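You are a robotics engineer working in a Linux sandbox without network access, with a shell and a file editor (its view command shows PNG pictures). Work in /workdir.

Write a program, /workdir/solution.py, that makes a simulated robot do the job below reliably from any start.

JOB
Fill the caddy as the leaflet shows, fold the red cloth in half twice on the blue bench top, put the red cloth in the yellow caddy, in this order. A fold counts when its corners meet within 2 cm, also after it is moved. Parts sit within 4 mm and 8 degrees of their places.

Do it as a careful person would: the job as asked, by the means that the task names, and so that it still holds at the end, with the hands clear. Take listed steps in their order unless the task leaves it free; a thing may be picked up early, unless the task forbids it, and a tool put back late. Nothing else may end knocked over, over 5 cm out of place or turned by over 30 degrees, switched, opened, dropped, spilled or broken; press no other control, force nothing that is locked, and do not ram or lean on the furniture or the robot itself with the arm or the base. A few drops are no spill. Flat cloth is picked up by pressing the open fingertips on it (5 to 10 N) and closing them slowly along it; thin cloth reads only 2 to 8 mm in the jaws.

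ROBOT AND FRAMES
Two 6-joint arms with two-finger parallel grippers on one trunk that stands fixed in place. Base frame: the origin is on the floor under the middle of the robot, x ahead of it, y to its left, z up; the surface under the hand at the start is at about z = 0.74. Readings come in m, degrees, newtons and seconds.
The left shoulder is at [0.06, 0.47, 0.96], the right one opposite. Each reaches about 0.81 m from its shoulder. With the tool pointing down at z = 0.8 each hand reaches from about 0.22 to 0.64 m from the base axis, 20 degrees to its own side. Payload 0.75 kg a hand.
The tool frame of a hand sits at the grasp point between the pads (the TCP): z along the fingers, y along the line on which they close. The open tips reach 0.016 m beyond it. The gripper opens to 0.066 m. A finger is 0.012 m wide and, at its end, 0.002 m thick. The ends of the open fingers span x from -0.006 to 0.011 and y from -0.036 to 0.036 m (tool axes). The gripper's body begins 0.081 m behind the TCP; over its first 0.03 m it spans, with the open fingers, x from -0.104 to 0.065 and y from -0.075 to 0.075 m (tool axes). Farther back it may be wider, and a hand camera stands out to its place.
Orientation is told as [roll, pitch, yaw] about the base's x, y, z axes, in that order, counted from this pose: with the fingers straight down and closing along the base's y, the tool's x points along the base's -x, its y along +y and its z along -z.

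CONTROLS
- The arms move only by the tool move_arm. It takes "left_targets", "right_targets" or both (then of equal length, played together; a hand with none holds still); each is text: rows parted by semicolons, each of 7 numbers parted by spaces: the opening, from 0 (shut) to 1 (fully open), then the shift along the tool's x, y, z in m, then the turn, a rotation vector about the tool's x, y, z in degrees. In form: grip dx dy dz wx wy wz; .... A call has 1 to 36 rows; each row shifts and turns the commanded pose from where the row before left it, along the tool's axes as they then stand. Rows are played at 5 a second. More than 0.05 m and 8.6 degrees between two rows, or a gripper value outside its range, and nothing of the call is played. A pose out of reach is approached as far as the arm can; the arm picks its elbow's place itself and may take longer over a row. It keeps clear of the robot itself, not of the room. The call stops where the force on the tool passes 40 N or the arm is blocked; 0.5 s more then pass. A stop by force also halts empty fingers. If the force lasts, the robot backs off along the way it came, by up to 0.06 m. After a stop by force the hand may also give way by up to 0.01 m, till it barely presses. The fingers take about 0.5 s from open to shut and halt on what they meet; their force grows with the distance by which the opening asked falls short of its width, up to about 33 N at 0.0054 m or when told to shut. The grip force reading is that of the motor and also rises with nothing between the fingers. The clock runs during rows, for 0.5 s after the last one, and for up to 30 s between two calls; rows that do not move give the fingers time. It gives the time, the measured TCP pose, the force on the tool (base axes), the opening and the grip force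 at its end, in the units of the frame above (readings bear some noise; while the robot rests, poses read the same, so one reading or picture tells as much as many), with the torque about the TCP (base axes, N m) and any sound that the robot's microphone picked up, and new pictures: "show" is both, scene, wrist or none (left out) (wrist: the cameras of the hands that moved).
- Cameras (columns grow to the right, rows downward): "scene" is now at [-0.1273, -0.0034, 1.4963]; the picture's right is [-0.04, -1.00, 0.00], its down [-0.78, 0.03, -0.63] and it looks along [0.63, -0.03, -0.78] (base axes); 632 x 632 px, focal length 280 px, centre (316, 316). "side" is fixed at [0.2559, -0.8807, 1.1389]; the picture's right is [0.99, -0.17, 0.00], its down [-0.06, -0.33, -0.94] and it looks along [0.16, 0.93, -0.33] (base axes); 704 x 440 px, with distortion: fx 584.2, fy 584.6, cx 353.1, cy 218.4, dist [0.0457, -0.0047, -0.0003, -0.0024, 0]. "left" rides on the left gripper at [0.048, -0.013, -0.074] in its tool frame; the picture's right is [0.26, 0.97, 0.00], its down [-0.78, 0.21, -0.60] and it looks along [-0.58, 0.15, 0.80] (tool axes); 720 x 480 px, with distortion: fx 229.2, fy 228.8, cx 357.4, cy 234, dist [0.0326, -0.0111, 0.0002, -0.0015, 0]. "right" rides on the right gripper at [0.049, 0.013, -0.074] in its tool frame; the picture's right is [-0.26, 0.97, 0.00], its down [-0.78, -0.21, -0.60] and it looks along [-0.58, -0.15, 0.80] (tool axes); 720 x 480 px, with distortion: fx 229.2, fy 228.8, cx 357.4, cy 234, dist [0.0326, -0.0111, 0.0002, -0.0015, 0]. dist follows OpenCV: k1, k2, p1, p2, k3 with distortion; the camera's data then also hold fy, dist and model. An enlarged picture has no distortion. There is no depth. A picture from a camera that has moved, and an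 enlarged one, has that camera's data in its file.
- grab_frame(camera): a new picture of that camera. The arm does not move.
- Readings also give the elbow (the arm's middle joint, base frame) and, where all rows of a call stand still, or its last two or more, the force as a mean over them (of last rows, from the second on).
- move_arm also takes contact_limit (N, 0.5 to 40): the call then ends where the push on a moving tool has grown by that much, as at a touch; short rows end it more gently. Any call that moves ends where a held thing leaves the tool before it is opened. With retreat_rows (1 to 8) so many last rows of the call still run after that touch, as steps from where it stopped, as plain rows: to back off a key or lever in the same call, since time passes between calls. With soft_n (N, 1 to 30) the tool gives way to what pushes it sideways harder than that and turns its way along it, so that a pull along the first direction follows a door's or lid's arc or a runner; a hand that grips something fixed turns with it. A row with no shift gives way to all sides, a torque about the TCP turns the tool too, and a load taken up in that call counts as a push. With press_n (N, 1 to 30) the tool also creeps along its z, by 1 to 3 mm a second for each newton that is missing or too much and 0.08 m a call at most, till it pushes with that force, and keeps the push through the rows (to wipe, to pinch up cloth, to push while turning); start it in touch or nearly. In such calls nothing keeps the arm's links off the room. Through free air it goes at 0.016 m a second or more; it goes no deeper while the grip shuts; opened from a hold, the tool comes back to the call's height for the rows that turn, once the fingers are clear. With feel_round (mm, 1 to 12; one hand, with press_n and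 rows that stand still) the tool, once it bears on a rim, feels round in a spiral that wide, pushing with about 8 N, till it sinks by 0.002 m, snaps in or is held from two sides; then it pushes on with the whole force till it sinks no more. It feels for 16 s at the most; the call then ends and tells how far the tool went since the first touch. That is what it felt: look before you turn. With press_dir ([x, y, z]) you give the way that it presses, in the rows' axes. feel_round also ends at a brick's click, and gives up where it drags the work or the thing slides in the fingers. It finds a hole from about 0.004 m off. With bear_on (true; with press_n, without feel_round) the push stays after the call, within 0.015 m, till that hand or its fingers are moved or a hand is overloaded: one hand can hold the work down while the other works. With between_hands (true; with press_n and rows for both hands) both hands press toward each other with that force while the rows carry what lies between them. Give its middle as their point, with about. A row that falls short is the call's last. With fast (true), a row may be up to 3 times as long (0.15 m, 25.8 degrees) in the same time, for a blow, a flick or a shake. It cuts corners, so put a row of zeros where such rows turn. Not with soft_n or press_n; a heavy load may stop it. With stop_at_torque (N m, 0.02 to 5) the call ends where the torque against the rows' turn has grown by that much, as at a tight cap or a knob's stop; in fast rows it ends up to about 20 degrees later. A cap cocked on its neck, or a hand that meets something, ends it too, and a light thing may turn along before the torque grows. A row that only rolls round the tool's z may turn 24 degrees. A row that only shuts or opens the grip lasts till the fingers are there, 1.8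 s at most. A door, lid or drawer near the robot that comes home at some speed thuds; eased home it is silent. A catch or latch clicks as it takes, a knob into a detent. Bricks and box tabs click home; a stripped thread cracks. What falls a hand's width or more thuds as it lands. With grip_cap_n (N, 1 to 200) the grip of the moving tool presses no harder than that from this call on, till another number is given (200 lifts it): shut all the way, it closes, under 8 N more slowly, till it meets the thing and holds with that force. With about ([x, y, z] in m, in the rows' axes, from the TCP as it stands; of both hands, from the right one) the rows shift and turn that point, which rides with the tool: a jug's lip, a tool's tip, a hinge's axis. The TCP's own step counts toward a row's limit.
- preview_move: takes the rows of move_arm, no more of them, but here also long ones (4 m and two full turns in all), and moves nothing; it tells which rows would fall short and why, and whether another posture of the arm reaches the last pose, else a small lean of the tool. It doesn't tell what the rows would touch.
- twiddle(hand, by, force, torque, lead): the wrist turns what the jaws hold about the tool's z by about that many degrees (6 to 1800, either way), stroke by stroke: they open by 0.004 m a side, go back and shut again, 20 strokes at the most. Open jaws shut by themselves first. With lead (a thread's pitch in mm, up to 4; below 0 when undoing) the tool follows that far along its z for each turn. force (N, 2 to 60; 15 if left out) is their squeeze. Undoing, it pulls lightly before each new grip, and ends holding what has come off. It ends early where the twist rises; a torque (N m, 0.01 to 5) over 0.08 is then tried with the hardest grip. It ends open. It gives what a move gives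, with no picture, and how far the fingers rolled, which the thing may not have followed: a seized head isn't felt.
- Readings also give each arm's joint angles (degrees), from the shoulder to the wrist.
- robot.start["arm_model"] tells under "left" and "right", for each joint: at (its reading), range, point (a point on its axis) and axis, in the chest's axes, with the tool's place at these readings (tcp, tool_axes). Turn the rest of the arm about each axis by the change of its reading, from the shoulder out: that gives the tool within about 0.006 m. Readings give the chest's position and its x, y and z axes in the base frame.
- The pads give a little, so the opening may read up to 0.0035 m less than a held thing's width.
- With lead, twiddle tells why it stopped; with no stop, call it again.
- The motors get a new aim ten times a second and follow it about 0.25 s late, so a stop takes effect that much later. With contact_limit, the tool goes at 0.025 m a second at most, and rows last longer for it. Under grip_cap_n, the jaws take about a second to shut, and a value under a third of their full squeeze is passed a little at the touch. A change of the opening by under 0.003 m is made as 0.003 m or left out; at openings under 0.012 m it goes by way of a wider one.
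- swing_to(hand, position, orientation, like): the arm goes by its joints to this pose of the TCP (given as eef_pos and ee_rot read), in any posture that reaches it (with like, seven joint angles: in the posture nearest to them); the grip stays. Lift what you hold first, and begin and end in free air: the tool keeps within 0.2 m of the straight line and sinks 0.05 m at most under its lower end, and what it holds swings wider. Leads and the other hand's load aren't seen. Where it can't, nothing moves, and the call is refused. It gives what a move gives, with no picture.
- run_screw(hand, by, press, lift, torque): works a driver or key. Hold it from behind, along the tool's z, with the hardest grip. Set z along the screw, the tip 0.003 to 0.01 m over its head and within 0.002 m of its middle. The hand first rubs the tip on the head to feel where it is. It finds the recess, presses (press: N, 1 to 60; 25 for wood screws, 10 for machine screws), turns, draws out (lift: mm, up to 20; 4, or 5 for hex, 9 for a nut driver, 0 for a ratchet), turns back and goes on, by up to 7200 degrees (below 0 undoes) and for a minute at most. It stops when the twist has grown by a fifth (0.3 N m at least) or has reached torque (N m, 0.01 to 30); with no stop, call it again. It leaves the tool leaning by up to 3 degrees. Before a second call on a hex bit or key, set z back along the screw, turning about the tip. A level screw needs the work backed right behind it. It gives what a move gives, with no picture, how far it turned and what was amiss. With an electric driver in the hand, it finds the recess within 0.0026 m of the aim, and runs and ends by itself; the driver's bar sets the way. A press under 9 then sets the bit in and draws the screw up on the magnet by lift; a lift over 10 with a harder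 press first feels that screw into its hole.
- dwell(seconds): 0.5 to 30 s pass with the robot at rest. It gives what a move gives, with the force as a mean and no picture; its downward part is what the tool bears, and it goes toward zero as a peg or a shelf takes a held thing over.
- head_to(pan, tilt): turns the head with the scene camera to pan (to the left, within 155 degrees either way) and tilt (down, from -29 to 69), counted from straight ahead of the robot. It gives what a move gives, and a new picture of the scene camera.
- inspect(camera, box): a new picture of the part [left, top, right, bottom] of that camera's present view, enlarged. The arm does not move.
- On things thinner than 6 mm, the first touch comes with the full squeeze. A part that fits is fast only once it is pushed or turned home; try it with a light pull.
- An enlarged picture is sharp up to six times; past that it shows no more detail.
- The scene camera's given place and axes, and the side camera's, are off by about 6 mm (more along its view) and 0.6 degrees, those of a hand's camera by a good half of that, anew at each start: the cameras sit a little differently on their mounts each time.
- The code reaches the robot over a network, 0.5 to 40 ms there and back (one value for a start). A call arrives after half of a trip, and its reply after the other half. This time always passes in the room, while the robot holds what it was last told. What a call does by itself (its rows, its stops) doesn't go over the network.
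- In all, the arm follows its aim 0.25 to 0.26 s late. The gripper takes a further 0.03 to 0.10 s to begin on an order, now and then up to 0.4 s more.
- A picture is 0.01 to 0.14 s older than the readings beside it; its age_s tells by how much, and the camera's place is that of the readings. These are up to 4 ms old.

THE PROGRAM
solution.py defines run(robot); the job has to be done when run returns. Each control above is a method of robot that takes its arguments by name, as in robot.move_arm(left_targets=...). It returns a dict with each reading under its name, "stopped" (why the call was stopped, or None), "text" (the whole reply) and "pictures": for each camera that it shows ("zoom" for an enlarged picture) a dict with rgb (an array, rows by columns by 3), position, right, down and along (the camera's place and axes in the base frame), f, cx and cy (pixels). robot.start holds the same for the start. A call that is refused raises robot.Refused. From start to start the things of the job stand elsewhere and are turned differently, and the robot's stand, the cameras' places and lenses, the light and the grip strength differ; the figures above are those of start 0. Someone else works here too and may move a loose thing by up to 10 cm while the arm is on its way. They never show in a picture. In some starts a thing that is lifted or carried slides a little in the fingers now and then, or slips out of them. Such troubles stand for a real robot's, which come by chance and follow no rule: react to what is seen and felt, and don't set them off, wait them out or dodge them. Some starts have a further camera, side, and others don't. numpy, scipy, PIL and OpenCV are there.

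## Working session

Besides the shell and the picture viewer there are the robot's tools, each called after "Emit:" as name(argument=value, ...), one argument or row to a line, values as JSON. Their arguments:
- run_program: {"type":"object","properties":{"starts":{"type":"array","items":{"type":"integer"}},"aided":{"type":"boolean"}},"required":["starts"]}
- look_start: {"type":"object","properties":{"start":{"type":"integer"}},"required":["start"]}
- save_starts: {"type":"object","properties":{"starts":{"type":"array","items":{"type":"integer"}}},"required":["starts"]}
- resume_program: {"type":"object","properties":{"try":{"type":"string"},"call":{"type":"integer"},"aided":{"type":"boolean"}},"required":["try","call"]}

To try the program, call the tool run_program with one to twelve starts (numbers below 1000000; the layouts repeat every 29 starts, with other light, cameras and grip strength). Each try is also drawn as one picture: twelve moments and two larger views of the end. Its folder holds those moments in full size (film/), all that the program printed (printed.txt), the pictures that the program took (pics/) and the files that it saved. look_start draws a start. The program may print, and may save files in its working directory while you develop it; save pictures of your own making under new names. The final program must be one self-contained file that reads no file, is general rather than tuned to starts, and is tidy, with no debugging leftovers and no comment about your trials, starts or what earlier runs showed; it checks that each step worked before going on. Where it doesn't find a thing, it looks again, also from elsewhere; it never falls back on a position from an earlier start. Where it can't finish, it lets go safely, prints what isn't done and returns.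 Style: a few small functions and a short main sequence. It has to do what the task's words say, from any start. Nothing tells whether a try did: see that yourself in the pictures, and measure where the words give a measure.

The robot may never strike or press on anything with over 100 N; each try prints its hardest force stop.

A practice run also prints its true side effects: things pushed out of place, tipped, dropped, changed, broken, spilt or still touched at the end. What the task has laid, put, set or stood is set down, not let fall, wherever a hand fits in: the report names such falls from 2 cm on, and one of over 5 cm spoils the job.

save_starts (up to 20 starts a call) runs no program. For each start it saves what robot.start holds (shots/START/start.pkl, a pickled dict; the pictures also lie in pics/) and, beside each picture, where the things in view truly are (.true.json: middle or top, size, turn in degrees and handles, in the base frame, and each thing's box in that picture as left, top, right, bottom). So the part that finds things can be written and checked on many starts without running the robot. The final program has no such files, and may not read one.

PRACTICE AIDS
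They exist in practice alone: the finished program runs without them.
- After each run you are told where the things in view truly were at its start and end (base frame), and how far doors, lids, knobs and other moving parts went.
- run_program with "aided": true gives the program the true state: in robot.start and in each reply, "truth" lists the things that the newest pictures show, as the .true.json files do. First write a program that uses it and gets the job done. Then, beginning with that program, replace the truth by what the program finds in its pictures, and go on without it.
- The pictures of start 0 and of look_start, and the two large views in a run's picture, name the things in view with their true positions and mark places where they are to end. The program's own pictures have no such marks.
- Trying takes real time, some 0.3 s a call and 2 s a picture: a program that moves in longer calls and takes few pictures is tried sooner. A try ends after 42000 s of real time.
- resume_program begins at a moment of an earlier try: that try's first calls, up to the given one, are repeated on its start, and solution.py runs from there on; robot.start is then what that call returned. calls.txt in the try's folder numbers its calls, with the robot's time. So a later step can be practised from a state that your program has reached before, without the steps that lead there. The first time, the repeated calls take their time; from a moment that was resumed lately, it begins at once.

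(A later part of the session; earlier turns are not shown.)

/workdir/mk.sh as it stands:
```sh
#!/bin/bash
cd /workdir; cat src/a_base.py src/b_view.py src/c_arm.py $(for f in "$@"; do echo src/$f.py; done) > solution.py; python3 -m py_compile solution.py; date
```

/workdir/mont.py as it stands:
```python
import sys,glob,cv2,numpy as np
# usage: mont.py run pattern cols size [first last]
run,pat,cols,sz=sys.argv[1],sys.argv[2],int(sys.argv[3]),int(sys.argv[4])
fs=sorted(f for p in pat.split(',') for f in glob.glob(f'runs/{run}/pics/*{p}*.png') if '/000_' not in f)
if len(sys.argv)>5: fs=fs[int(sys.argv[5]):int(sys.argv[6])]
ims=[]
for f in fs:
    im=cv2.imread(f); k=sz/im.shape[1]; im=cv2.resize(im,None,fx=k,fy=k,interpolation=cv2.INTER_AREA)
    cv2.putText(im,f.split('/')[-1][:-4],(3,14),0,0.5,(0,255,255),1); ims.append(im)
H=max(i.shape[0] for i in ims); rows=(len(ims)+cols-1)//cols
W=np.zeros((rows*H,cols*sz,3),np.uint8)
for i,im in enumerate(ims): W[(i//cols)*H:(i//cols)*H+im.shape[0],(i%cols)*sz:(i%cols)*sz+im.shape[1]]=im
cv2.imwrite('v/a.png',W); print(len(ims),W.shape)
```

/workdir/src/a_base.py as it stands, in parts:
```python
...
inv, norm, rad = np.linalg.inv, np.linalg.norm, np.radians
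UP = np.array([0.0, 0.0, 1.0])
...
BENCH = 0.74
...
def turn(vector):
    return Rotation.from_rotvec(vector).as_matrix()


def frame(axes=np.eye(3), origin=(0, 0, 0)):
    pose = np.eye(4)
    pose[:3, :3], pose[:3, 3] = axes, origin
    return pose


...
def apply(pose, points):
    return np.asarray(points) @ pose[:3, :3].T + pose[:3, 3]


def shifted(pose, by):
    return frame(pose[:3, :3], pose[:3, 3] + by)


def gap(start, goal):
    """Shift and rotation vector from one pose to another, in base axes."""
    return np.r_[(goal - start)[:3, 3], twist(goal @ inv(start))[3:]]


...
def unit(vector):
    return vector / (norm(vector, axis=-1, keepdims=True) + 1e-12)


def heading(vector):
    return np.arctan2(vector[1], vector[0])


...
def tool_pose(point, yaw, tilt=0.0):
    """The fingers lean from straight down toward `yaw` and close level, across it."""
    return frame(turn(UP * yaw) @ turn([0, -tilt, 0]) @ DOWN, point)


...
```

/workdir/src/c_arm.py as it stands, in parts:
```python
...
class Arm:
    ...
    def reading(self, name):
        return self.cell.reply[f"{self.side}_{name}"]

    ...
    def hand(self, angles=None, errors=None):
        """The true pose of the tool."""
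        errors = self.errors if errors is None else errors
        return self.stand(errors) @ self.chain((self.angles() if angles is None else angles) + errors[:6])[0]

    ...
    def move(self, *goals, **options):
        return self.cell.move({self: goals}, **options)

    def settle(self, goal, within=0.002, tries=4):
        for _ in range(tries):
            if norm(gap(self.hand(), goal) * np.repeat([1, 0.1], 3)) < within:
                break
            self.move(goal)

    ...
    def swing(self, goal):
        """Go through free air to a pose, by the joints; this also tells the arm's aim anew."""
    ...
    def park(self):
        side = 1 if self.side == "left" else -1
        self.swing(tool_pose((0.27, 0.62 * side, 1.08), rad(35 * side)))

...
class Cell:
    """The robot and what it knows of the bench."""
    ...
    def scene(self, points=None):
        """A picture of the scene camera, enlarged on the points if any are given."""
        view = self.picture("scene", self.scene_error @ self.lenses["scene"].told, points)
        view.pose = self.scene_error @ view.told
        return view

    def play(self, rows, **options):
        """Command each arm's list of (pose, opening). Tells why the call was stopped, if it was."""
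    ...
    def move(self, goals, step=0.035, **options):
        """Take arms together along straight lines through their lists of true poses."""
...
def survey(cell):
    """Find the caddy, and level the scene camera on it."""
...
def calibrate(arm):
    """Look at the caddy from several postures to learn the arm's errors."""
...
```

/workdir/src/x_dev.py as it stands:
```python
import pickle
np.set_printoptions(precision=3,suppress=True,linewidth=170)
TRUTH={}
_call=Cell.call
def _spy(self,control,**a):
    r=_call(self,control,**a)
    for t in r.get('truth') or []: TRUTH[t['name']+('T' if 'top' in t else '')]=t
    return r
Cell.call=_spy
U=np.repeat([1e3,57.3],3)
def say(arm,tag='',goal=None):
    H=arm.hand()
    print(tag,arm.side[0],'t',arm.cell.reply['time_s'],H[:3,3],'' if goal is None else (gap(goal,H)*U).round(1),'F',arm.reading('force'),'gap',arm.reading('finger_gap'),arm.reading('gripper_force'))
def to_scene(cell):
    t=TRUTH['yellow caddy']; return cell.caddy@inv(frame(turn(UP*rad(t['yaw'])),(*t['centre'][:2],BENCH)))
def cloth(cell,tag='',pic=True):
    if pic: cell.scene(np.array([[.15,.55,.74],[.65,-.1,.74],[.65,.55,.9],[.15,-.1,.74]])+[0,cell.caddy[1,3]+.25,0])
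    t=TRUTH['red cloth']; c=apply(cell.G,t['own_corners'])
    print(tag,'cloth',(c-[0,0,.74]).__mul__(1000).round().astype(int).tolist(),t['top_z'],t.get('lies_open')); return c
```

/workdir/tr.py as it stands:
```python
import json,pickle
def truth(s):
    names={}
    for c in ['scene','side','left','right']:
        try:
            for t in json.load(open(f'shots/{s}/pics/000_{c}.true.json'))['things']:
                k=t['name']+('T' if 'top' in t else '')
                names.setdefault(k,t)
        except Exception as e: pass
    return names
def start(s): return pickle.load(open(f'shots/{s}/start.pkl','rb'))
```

Emit:
run_program(
  starts=[8],
  aided=true,
)

```text
start 8: the program ran to its end; ended at 129 s after 96 calls; force stops 0; side effects: none; picture: runs/008_start8/film.png
truly, at the start (base frame, m): red capped bottle middle [0.301, -0.214, 0.782], turned -134.0 degrees; green capped bottle middle [0.348, 0.022, 0.782], turned -23.0 degrees; blue capped bottle middle [0.331, -0.366, 0.782], turned 43.0 degrees; purple capped bottle middle [0.292, -0.295, 0.782], turned -166.0 degrees; small spirit bottle middle [0.321, -0.09, 0.785], turned 96.0 degrees; thermometer case middle [0.649, 0.074, 0.807], turned -92.0 degrees; black labelling marker middle [0.65, 0.122, 0.807], turned -92.0 degrees; red cloth middle [0.459, 0.298, 0.741], its own corners [[0.291, 0.485, 0.741], [0.32, 0.103, 0.742], [0.618, 0.117, 0.741], [0.589, 0.498, 0.741]], 100% lying open; blue bench top top [0.61, 0.155, 0.74], turned -90.0 degrees; yellow caddy top [0.575, -0.189, 0.745], turned -130.0 degrees; pen stand middle [0.65, 0.098, 0.755], turned -92.0 degrees; yellow caddy middle [0.557, -0.21, 0.757], turned -130.0 degrees
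truly, at the end (base frame, m): red capped bottle middle [0.301, -0.214, 0.782], turned -134.0 degrees; green capped bottle middle [0.348, 0.022, 0.782], turned -23.0 degrees; blue capped bottle middle [0.331, -0.366, 0.782], turned 43.0 degrees; purple capped bottle middle [0.292, -0.295, 0.782], turned -166.0 degrees; small spirit bottle middle [0.321, -0.09, 0.785], turned 96.0 degrees; thermometer case middle [0.649, 0.074, 0.807], turned -92.0 degrees; black labelling marker middle [0.65, 0.122, 0.807], turned -92.0 degrees; red cloth middle [0.429, 0.337, 0.742], its own corners [[0.272, 0.528, 0.741], [0.292, 0.147, 0.742], [0.591, 0.161, 0.741], [0.525, 0.531, 0.741]], 95% lying open; blue bench top top [0.61, 0.155, 0.74], turned -90.0 degrees; yellow caddy top [0.575, -0.189, 0.745], turned -130.0 degrees; blue cool pack middle [0.36, -0.855, 0.748], turned -6.0 degrees
516 0.476 0.774] [ 3.4 -0.3 15.5 -0.2 -0.4 -0.5] F [4.6, -0.1, -5.6] gap 0.066 0.0
touch l t 48.1 [0.517 0.477 0.773] [ 4.4  0.6 15.3 -0.2 -1.1 -0.3] F [3.9, 0.7, -0.4] gap 0.066 0.0
press l t 49.3 [0.52  0.477 0.772] [ 7.3  0.9 13.9 -0.2 -1.9 -0.3] F [-0.9, -0.9, 4.7] gap 0.066 0.0
shut l t 52.4 [0.521 0.477 0.761] [ 7.9  0.9  3.1 -0.2 -2.1 -0.2] F [2.6, 0.0, 3.4] gap 0.0 25.6
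lift l t 54.4 [0.512 0.458 0.838]  F [-0.5, 0.1, -6.8] gap 0.0 25.9
 cloth [[290, 508, 1], [292, 136, 2], [591, 136, 1], [546, 512, 1]] 0.772 0.96
 cloth [[290, 508, 1], [292, 136, 2], [591, 136, 1], [546, 512, 1]] 0.772 0.96
hover l t 67.6 [0.325 0.479 0.773] [ 3.6  0.5 15.   0.1 -0.4 -0. ] F [-6.3, -0.7, 2.2] gap 0.046 0.1
touch l t 68.7 [0.324 0.479 0.769] [ 2.4  0.8 11.4 -0.   0.1  0. ] F [-0.8, 0.5, -3.5] gap 0.046 0.0
press l t 69.8 [0.326 0.479 0.767] [ 4.2  1.1  8.9  0.1 -0.4  0. ] F [-2.7, 0.0, 5.1] gap 0.046 0.1
shut l t 78.0 [0.328 0.479 0.758] [ 6.7  1.1  0.   0.1 -0.7  0.1] F [-3.6, -0.5, 12.7] gap 0.0027 7.8
lift l t 79.9 [0.324 0.457 0.838]  F [1.3, 0.7, -8.1] gap 0.0027 7.7
 cloth [[287, 485, 91], [283, 151, 2], [581, 143, 1], [533, 517, 1]] 0.836 0.9
 cloth [[293, 533, 1], [279, 155, 2], [577, 143, 1], [534, 518, 1]] 0.771 0.95
hover l t 92.1 [0.41  0.485 0.768] [-5.3 -0.5 10.  -0.   0.9  0.3] F [8.9, -0.9, -6.2] gap 0.0466 0.1
touch l t 93.4 [0.411 0.486 0.768] [-3.4  0.5  9.8 -0.1  0.3  0.4] F [4.4, 0.3, -1.4] gap 0.0466 0.0
press l t 94.5 [0.413 0.486 0.764] [-1.5  0.6  6.3 -0.  -0.3  0.3] F [1.3, 0.3, 4.3] gap 0.0466 0.1
shut l t 98.3 [0.416 0.485 0.758] [ 0.7 -0.3  0.3 -0.1 -0.9  0.6] F [-3.1, -1.6, 12.1] gap 0.0 26.1
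lift l t 100.2 [0.409 0.466 0.83 ]  F [-0.9, 0.4, -7.2] gap 0.0 25.8
 cloth [[282, 533, 1], [279, 153, 2], [578, 148, 1], [532, 524, 1]] 0.761 0.96
 cloth [[281, 532, 1], [279, 153, 2], [578, 148, 1], [532, 524, 1]] 0.761 0.96
hover l t 113.3 [0.493 0.505 0.771] [ 0.3 -0.3 12.5 -0.1 -0.3 -0.1] F [3.6, -0.8, 4.3] gap 0.0659 0.0
touch l t 114.7 [0.492 0.505 0.759] [-1.2 -0.2  1.1  0.   0.2 -0.1] F [1.8, -0.2, -0.8] gap 0.066 0.4
press l t 115.8 [0.495 0.505 0.759] [ 2.2  0.3  1.   0.1 -0.8 -0.1] F [-0.1, 0.0, 3.9] gap 0.0659 0.0
shut l t 120.0 [0.499 0.506 0.759] [ 6.5  0.6  0.8  0.3 -2.  -0.1] F [2.7, 0.3, 10.2] gap 0.0 23.0
lift l t 121.9 [0.485 0.486 0.828]  F [-0.1, 1.4, -6.0] gap 0.0 22.6
 cloth [[268, 531, 1], [286, 150, 2], [585, 163, 1], [521, 533, 1]] 0.763 0.95
 cloth [[268, 531, 1], [286, 150, 2], [585, 163, 1], [521, 533, 1]] 0.763 0.95
```

```bash
cd /workdir && head -20 runs/008_start8/printed.txt; python3 mont.py 008_start8 zoom,left 5 380
```

```text
gauge [-6.226  3.797 -0.     0.     0.    -0.217]
[-0.014 -0.422  0.301  1.886 -1.537 -0.015] [ 2.211 -1.446 -0.297 -0.036 -0.109 -0.111] [-6.827  4.812 -0.862  0.544]
 cloth [[287, 488, 1], [314, 106, 2], [612, 118, 1], [585, 500, 1]] 0.743 1.0
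hover l t 20.7 [0.305 0.448 0.77 ] [ 0.3 -0.8 12.2  0.  -0.  -0.3] F [2.7, 1.7, 5.4] gap 0.066 0.2
touch l t 22.2 [0.306 0.448 0.758] [ 1.2 -0.3 -0.3  0.  -0.4  0.1] F [0.8, 1.5, 1.1] gap 0.0659 0.1
press l t 23.4 [0.306 0.448 0.758] [ 2.  -0.4 -0.4  0.  -0.7  0.2] F [-4.9, 2.3, 20.8] gap 0.066 0.1
shut l t 32.7 [0.307 0.448 0.758] [ 3.  -0.7 -0.3  0.1 -0.9 -0.1] F [-1.3, 0.1, 12.9] gap 0.0034 6.6
lift l t 34.7 [0.3   0.428 0.833]  F [-0.9, 1.0, -8.1] gap 0.0027 4.2
 cloth [[281, 430, 58], [294, 132, 2], [592, 136, 1], [546, 512, 1]] 0.834 0.93
 cloth [[290, 508, 1], [292, 136, 2], [591, 136, 1], [546, 512, 1]] 0.772 0.96
hover l t 46.9 [0.516 0.476 0.774] [ 3.4 -0.3 15.5 -0.2 -0.4 -0.5] F [4.6, -0.1, -5.6] gap 0.066 0.0
touch l t 48.1 [0.517 0.477 0.773] [ 4.4  0.6 15.3 -0.2 -1.1 -0.3] F [3.9, 0.7, -0.4] gap 0.066 0.0
press l t 49.3 [0.52  0.477 0.772] [ 7.3  0.9 13.9 -0.2 -1.9 -0.3] F [-0.9, -0.9, 4.7] gap 0.066 0.0
shut l t 52.4 [0.521 0.477 0.761] [ 7.9  0.9  3.1 -0.2 -2.1 -0.2] F [2.6, 0.0, 3.4] gap 0.0 25.6
lift l t 54.4 [0.512 0.458 0.838]  F [-0.5, 0.1, -6.8] gap 0.0 25.9
 cloth [[290, 508, 1], [292, 136, 2], [591, 136, 1], [546, 512, 1]] 0.772 0.96
 cloth [[290, 508, 1], [292, 136, 2], [591, 136, 1], [546, 512, 1]] 0.772 0.96
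hover l t 67.6 [0.325 0.479 0.773] [ 3.6  0.5 15.   0.1 -0.4 -0. ] F [-6.3, -0.7, 2.2] gap 0.046 0.1
touch l t 68.7 [0.324 0.479 0.769] [ 2.4  0.8 11.4 -0.   0.1  0. ] F [-0.8, 0.5, -3.5] gap 0.046 0.0
press l t 69.8 [0.326 0.479 0.767] [ 4.2  1.1  8.9  0.1 -0.4  0. ] F [-2.7, 0.0, 5.1] gap 0.046 0.1
21 (1900, 1900, 3)
```

View /workdir/v/a.png

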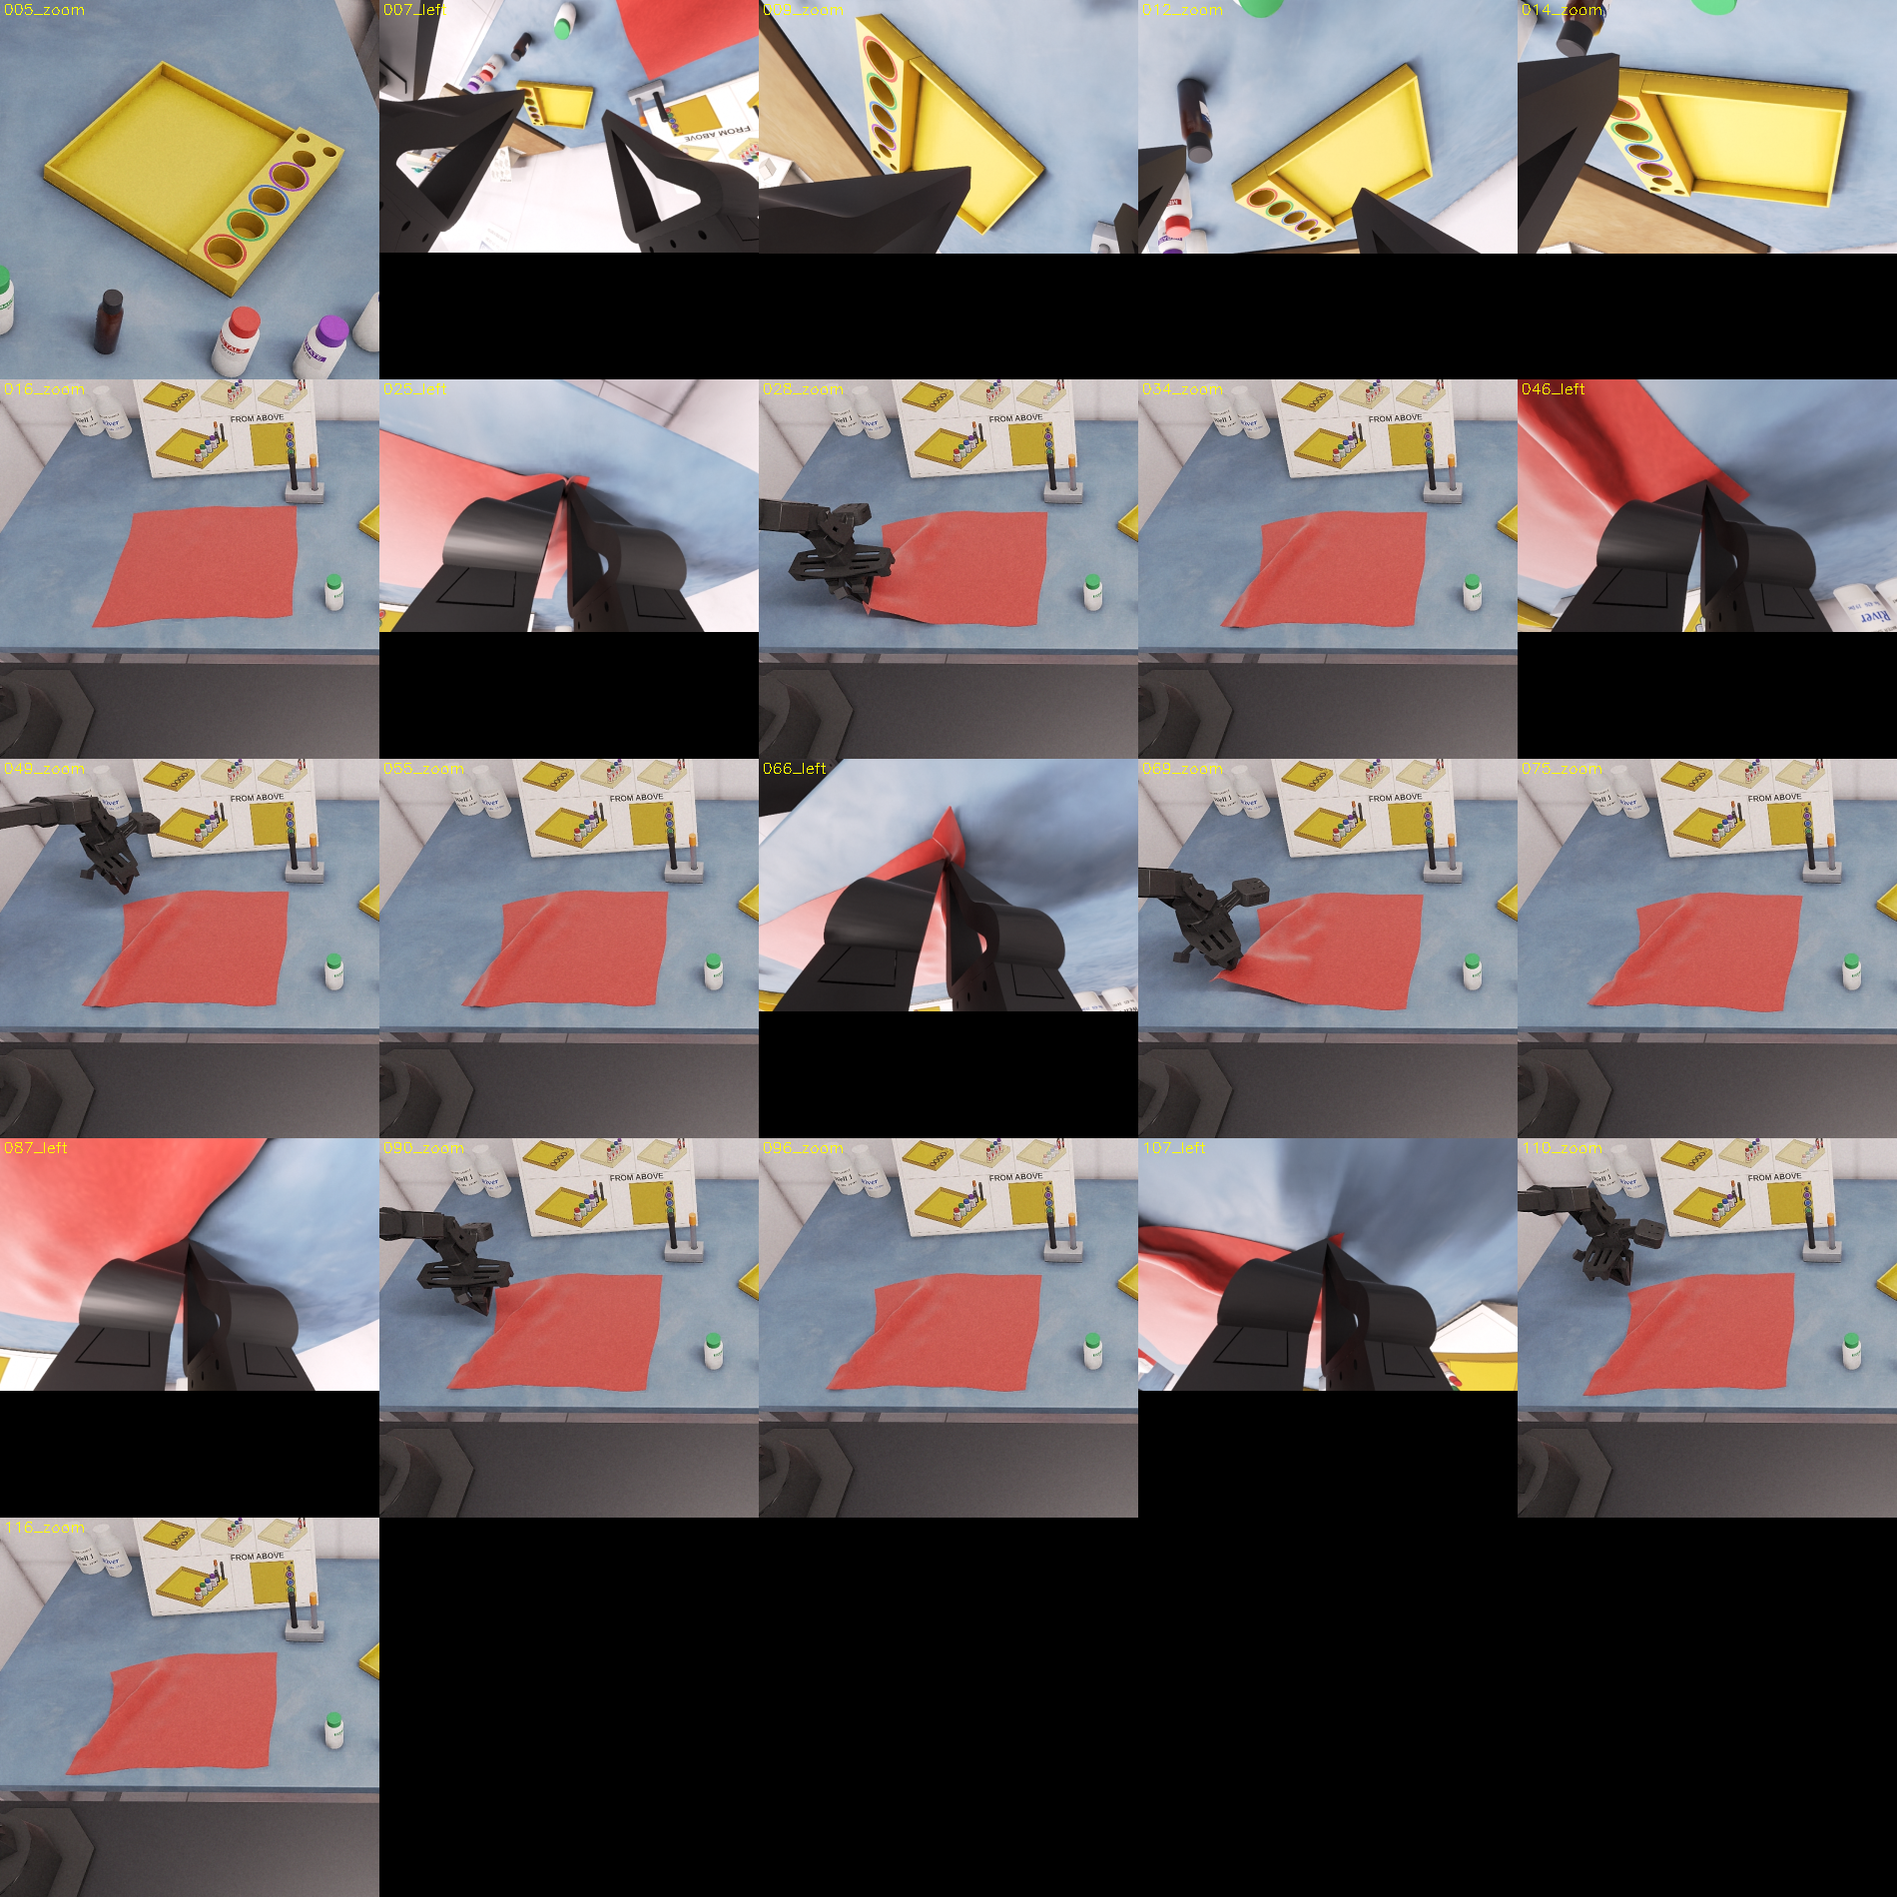

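```bash
cd /workdir && cat > /tmp/t4.py <<'E'
import sys
sys.path.insert(0,'/workdir')
import numpy as np
from tr import *
np.set_printoptions(precision=2,suppress=True,linewidth=170)
S=start(8); print(list(S.keys())); print({k:(v if k!='rgb' else 0) for k,v in S['pictures']['scene'].items()})
print(truth(8)['blue bench topT'])
L=np.array([.06,.47]);R=np.array([.06,-.47])
for s in range(29):
    T=truth(s); c=np.array(T['red cloth']['own_corners'])[:,:2]; b=T['blue bench topT']['top']; k=T['yellow caddy']
    n=lambda v:np.linalg.norm(v,axis=-1)
    print('%2d'%s,np.array(b[:2]),'cl',c.mean(0),'L',n(c-L),'R',n(c-R)[1:3],'cad',np.array(k['centre'][:2]),int(k['yaw']),'L%.2f R%.2f'%(n(k['centre'][:2]-L),n(k['centre'][:2]-R)),'st',np.array(T['pen stand']['centre'][:2]))
E
python3 /tmp/t4.py
```

```text
['stopped', 'text', 'time_s', 'left_eef_pos', 'left_ee_rot', 'left_force', 'left_torque', 'left_finger_gap', 'left_gripper_force', 'left_joint angles', 'left_elbow', 'right_eef_pos', 'right_ee_rot', 'right_force', 'right_torque', 'right_finger_gap', 'right_gripper_force', 'right_joint angles', 'right_elbow', 'chest position', 'chest axes', 'head pan, tilt', 'pictures', 'arm_model']
{'position': array([-0.12,  0.  ,  1.51]), 'right': array([ 0., -1.,  0.]), 'down': array([-0.67, -0.  , -0.74]), 'along': array([ 0.74,  0.  , -0.67]), 'f': 275.9, 'cx': 316.0, 'cy': 316.0, 'age_s': 0.037, 'rgb': 0}
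{'name': 'blue bench top', 'top': [0.61, 0.155, 0.74], 'size': [1.23, 0.7], 'yaw': -90.0}
 0 [0.56 0.1 ] cl [0.38 0.26] L [0.15 0.46 0.62 0.44] R [0.56 0.74] cad [ 0.46 -0.2 ] -90 L0.78 R0.48 st [0.61 0.02]
 1 [0.56 0.1 ] cl [0.39 0.27] L [0.16 0.46 0.63 0.45] R [0.57 0.77] cad [ 0.51 -0.23] -163 L0.83 R0.51 st [0.6  0.03]
 2 [0.56 0.1 ] cl [0.39 0.24] L [0.18 0.46 0.64 0.48] R [0.56 0.71] cad [ 0.51 -0.28] 104 L0.88 R0.49 st [ 0.56 -0.06]Traceback (most recent call last):
  File "/tmp/t4.py", line 12, in <module>
    print('%2d'%s,np.array(b[:2]),'cl',c.mean(0),'L',n(c-L),'R',n(c-R)[1:3],'cad',np.array(k['centre'][:2]),int(k['yaw']),'L%.2f R%.2f'%(n(k['centre'][:2]-L),n(k['centre'][:2]-R)),'st',np.array(T['pen stand']['centre'][:2]))
                                                                                                                                                                                                  ~^^^^^^^^^^^^^
KeyError: 'pen stand'
```

```bash
cd /workdir && sed -i "s/np.array(T\['pen stand'\]\['centre'\]\[:2\])/np.array(T.get('pen stand',{'centre':[0,0]})['centre'][:2])/; /^S=start/d; /^print(truth/d" /tmp/t4.py && python3 /tmp/t4.py
```

```text
 0 [0.56 0.1 ] cl [0.38 0.26] L [0.15 0.46 0.62 0.44] R [0.56 0.74] cad [ 0.46 -0.2 ] -90 L0.78 R0.48 st [0.61 0.02]
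 1 [0.56 0.1 ] cl [0.39 0.27] L [0.16 0.46 0.63 0.45] R [0.57 0.77] cad [ 0.51 -0.23] -163 L0.83 R0.51 st [0.6  0.03]
 2 [0.56 0.1 ] cl [0.39 0.24] L [0.18 0.46 0.64 0.48] R [0.56 0.71] cad [ 0.51 -0.28] 104 L0.88 R0.49 st [ 0.56 -0.06]
 3 [0.56 0.1 ] cl [0.38 0.24] L [0.17 0.46 0.64 0.46] R [0.55 0.71] cad [ 0.53 -0.25] 125 L0.86 R0.52 st [0 0]
 4 [0.56 0.3 ] cl [0.4  0.43] L [0.22 0.32 0.55 0.49] R [0.73 0.89] cad [ 0.44 -0.04] -177 L0.64 R0.57 st [0.62 0.25]
 5 [0.56 0.1 ] cl [0.4  0.28] L [0.2  0.41 0.62 0.5 ] R [0.6  0.72] cad [ 0.51 -0.26] 81 L0.86 R0.50 st [ 0.53 -0.04]
 6 [ 0.61 -0.1 ] cl [0.45 0.02] L [0.35 0.7  0.84 0.58] R [0.39 0.64] cad [ 0.56 -0.49] 119 L1.09 R0.50 st [ 0.67 -0.15]
 7 [ 0.56 -0.04] cl [0.38 0.06] L [0.27 0.62 0.76 0.51] R [0.38 0.58] cad [ 0.46 -0.35] -90 L0.91 R0.41 st [ 0.62 -0.14]
 8 [0.61 0.15] cl [0.45 0.3 ] L [0.23 0.45 0.66 0.53] R [0.63 0.81] cad [ 0.56 -0.21] -130 L0.84 R0.56 st [0.65 0.1 ]
 9 [0.56 0.01] cl [0.41 0.11] L [0.26 0.59 0.75 0.51] R [0.43 0.64] cad [ 0.5  -0.36] 179 L0.94 R0.45 st [0 0]
10 [0.56 0.1 ] cl [0.41 0.21] L [0.2  0.5  0.68 0.49] R [0.52 0.7 ] cad [ 0.46 -0.2 ] -90 L0.78 R0.48 st [0.6  0.02]
11 [0.56 0.1 ] cl [0.38 0.21] L [0.17 0.49 0.65 0.46] R [0.52 0.69] cad [ 0.47 -0.3 ] 110 L0.87 R0.45 st [0.6  0.01]
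12 [ 0.56 -0.1 ] cl [0.41 0.08] L [0.28 0.62 0.77 0.54] R [0.41 0.61] cad [ 0.47 -0.45] 75 L1.01 R0.41 st [ 0.65 -0.2 ]
13 [0.61 0.15] cl [0.44 0.29] L [0.23 0.45 0.66 0.52] R [0.61 0.78] cad [ 0.51 -0.15] -90 L0.76 R0.55 st [0.65 0.07]
14 [0.56 0.01] cl [0.38 0.15] L [0.22 0.53 0.7  0.5 ] R [0.47 0.62] cad [ 0.46 -0.3 ] -90 L0.87 R0.43 st [ 0.61 -0.07]
15 [0.56 0.01] cl [0.4  0.17] L [0.21 0.55 0.7  0.47] R [0.48 0.69] cad [ 0.49 -0.39] 52 L0.96 R0.43 st [ 0.6  -0.07]
16 [0.56 0.01] cl [0.38 0.12] L [0.23 0.55 0.72 0.51] R [0.44 0.6 ] cad [ 0.51 -0.34] -121 L0.93 R0.46 st [ 0.59 -0.1 ]
17 [0.56 0.1 ] cl [0.41 0.23] L [0.19 0.49 0.66 0.49] R [0.55 0.73] cad [ 0.46 -0.2 ] -90 L0.78 R0.48 st [0.61 0.04]
18 [0.56 0.1 ] cl [0.4  0.27] L [0.2  0.43 0.63 0.5 ] R [0.59 0.72] cad [ 0.51 -0.26] 139 L0.86 R0.50 st [0.61 0.06]
19 [0.56 0.01] cl [0.41 0.09] L [0.27 0.61 0.76 0.53] R [0.42 0.63] cad [ 0.48 -0.32] -172 L0.90 R0.45 st [ 0.61 -0.08]
20 [0.56 0.06] cl [0.39 0.17] L [0.21 0.52 0.69 0.49] R [0.49 0.66] cad [ 0.54 -0.26] 178 L0.87 R0.52 st [ 0.61 -0.04]
21 [ 0.56 -0.04] cl [0.37 0.08] L [0.25 0.61 0.74 0.49] R [0.4 0.6] cad [ 0.45 -0.41] 91 L0.96 R0.39 st [ 0.61 -0.21]
22 [0.56 0.01] cl [0.38 0.12] L [0.23 0.59 0.73 0.47] R [0.43 0.65] cad [ 0.53 -0.32] 172 L0.91 R0.49 st [ 0.66 -0.1 ]
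23 [0.56 0.01] cl [0.38 0.14] L [0.22 0.55 0.71 0.49] R [0.45 0.63] cad [ 0.48 -0.35] 12 L0.92 R0.44 st [ 0.61 -0.06]
24 [0.56 0.1 ] cl [0.38 0.22] L [0.17 0.49 0.65 0.45] R [0.53 0.71] cad [ 0.48 -0.22] 166 L0.81 R0.49 st [0 0]
25 [0.56 0.1 ] cl [0.4  0.22] L [0.19 0.48 0.66 0.48] R [0.54 0.71] cad [ 0.46 -0.2 ] -90 L0.78 R0.48 st [0.6 0. ]
26 [0.56 0.1 ] cl [0.41 0.27] L [0.2  0.44 0.64 0.5 ] R [0.59 0.74] cad [ 0.47 -0.22] 0 L0.80 R0.48 st [0.61 0.  ]
27 [0.56 0.1 ] cl [0.41 0.23] L [0.2  0.48 0.66 0.49] R [0.55 0.72] cad [ 0.49 -0.24] 166 L0.83 R0.49 st [0.61 0.04]
28 [0.56 0.01] cl [0.41 0.16] L [0.23 0.56 0.72 0.5 ] R [0.48 0.69] cad [ 0.56 -0.34] -178 L0.95 R0.52 st [ 0.59 -0.15]
```

```bash
cd /workdir && python3 - <<'E'
from tr import *
tab=[[*truth(s)['yellow caddy']['centre'][:2],*truth(s)['red cloth']['centre'][:2]] for s in range(29)]
src='''import pickle
np.set_printoptions(precision=3,suppress=True,linewidth=170)
TRUTH={}
_call=Cell.call
def _note(r):
    for t in r.get('truth') or []: TRUTH[t['name']+('T' if 'top' in t else '')]=t
def _spy(self,control,**a):
    r=_call(self,control,**a); _note(r)
    return r
Cell.call=_spy
U=np.repeat([1e3,57.3],3)
TAB=np.array(%s)
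def layout():
    return int(np.argmin(norm(TAB-[*TRUTH['yellow caddy']['centre'][:2],*TRUTH['red cloth']['centre'][:2]],axis=1)))
def say(arm,tag='',goal=None):
    H=arm.hand()
    print(tag,arm.side[0],'t',arm.cell.reply['time_s'],H[:3,3],'' if goal is None else (gap(goal,H)*U).round(1),'F',arm.reading('force'),'gap',arm.reading('finger_gap'),arm.reading('gripper_force'))
def to_scene(cell):
    t=TRUTH['yellow caddy']; return cell.caddy@inv(frame(turn(UP*rad(t['yaw'])),(*t['centre'][:2],BENCH)))
def cloth(cell,tag='',pic=True):
    if not hasattr(cell,'cbox'):
        m=np.array(TRUTH['red cloth']['centre']); cell.cbox=m+np.array([[-.2,.25,0],[.2,-.25,0],[.2,.25,.12],[-.2,-.25,0]])
    if pic: cell.scene(cell.cbox)
    t=TRUTH['red cloth']; c=apply(cell.G,t['own_corners'])
    print(tag,'cloth',(c-[0,0,.74]).__mul__(1000).round().astype(int).tolist(),t['top_z'],t.get('lies_open')); return c
'''%tab
open('src/x_dev.py','w').write(src)
E
cat > src/e5.py <<'E'
TIP=frame(origin=(0.0025,0,0.016))
def at_tip(point,yaw,tilt=0): return tool_pose(point,yaw,tilt)@inv(TIP)
def pinch(cell,poses,op=1.0,n=7,steps=5):
    for a,P in poses.items(): a.swing(shifted(P,UP*.1))
    cell.play({a:[(a.aim,op)] for a in poses})
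    cell.move({a:[shifted(P,UP*.012)] for a,P in poses.items()})
    for a,P in poses.items(): a.settle(shifted(P,UP*.008))
    cell.move({a:[shifted(P,-UP*.008)] for a,P in poses.items()},step=.005)
    for a,P in poses.items(): say(a,'touch',P)
    cell.play({a:[(a.aim,op)]*3+[(a.aim,o) for o in np.linspace(op,0,steps+1)[1:]] for a in poses},press_n=n)
    for a,P in poses.items(): say(a,'shut',P)
def arc(P,target,h,roll,n=8):
    T=P@TIP; d=target-T[:3,3]; u=unit(d*[1,1,0])
    return [frame(turn(np.cross(UP,u)*roll*s)@T[:3,:3],T[:3,3]+d*s+UP*h*min(1,1.15*(1-abs(2*s-1))))@inv(TIP) for s in np.linspace(0,1,n+1)[1:]]
def fold(cell,poses,targets,h,roll,op):
    pinch(cell,poses,op)
    paths={a:arc(P,np.r_[targets[a][:2],BENCH+.012],h,roll) for a,P in poses.items()}
    for i,j in ((0,4),(4,6),(6,8)):
        cell.move({a:p[i:j] for a,p in paths.items()},step=.025); cloth(cell,'%d'%j); print([a.reading('finger_gap') for a in poses])
    cell.play({a:[(a.aim,.2),(a.aim,.4)] for a in poses})
    cell.move({a:[p[-1]@frame(origin=(0,0,-.03)),shifted(p[-1]@frame(origin=(0,0,-.03)),UP*.1)] for a,p in paths.items()},step=.02)
    for a in poses: a.park()
    return cloth(cell,'end')
def run(robot):
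    cell=Cell(robot); _note(robot.start); k=layout(); survey(cell); cell.G=to_scene(cell)
    L,R=cell.arms
    for a in ([L,R] if k in (7,21,12) else [L]): calibrate(a); a.park()
    c=cloth(cell); c[:,2]=BENCH
    X=unit(c[3]+c[2]-c[0]-c[1]); Y=np.cross(UP,X); hx=heading(X)
    if k in (7,12):
        fold(cell,{L:at_tip(c[0]+X*.03-Y*.04,hx-np.pi/2),R:at_tip(c[1]+X*.03+Y*.04,hx+np.pi/2)},{L:c[3]-X*.04-Y*.04,R:c[2]-X*.04+Y*.04},.11,rad(0 if k==7 else 25),.6)
    if k==21:
        fold(cell,{L:at_tip(c[0]+X*.015-Y*.04,hx,rad(20)),R:at_tip(c[1]+X*.015+Y*.04,hx,rad(20))},{L:c[3]-X*.015-Y*.05,R:c[2]-X*.015+Y*.05},.125,rad(25),.6)
    A=(c[1]+c[2])/2; B=(c[0]+c[3])/2
    if k==0: fold(cell,{L:at_tip(A+Y*.015,hx-np.pi/2)},{L:B-Y*.015},.16,rad(45),.6)
    if k==1: fold(cell,{L:at_tip(A+Y*.03,hx)},{L:B-Y*.04},.15,rad(40),.6)
    if k==2: fold(cell,{L:at_tip(A+Y*.03,hx)},{L:B-Y*.04},.06,rad(40),.6)
    if k==4:
        d=fold(cell,{L:at_tip(c[1]+X*.025+Y*.025,hx-np.pi/4)},{L:c[0]+X*.025-Y*.025},.12,rad(20),.6)
        g=d[2]+unit(np.array(TRUTH['red cloth']['centre'])-d[2])*.035; g[2]=BENCH
        fold(cell,{L:at_tip(g,hx)},{L:d[3]-X*.025-Y*.025},.08,rad(20),.6)
E
./mk.sh x_dev e5
```

```text
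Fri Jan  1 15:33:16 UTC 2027
```

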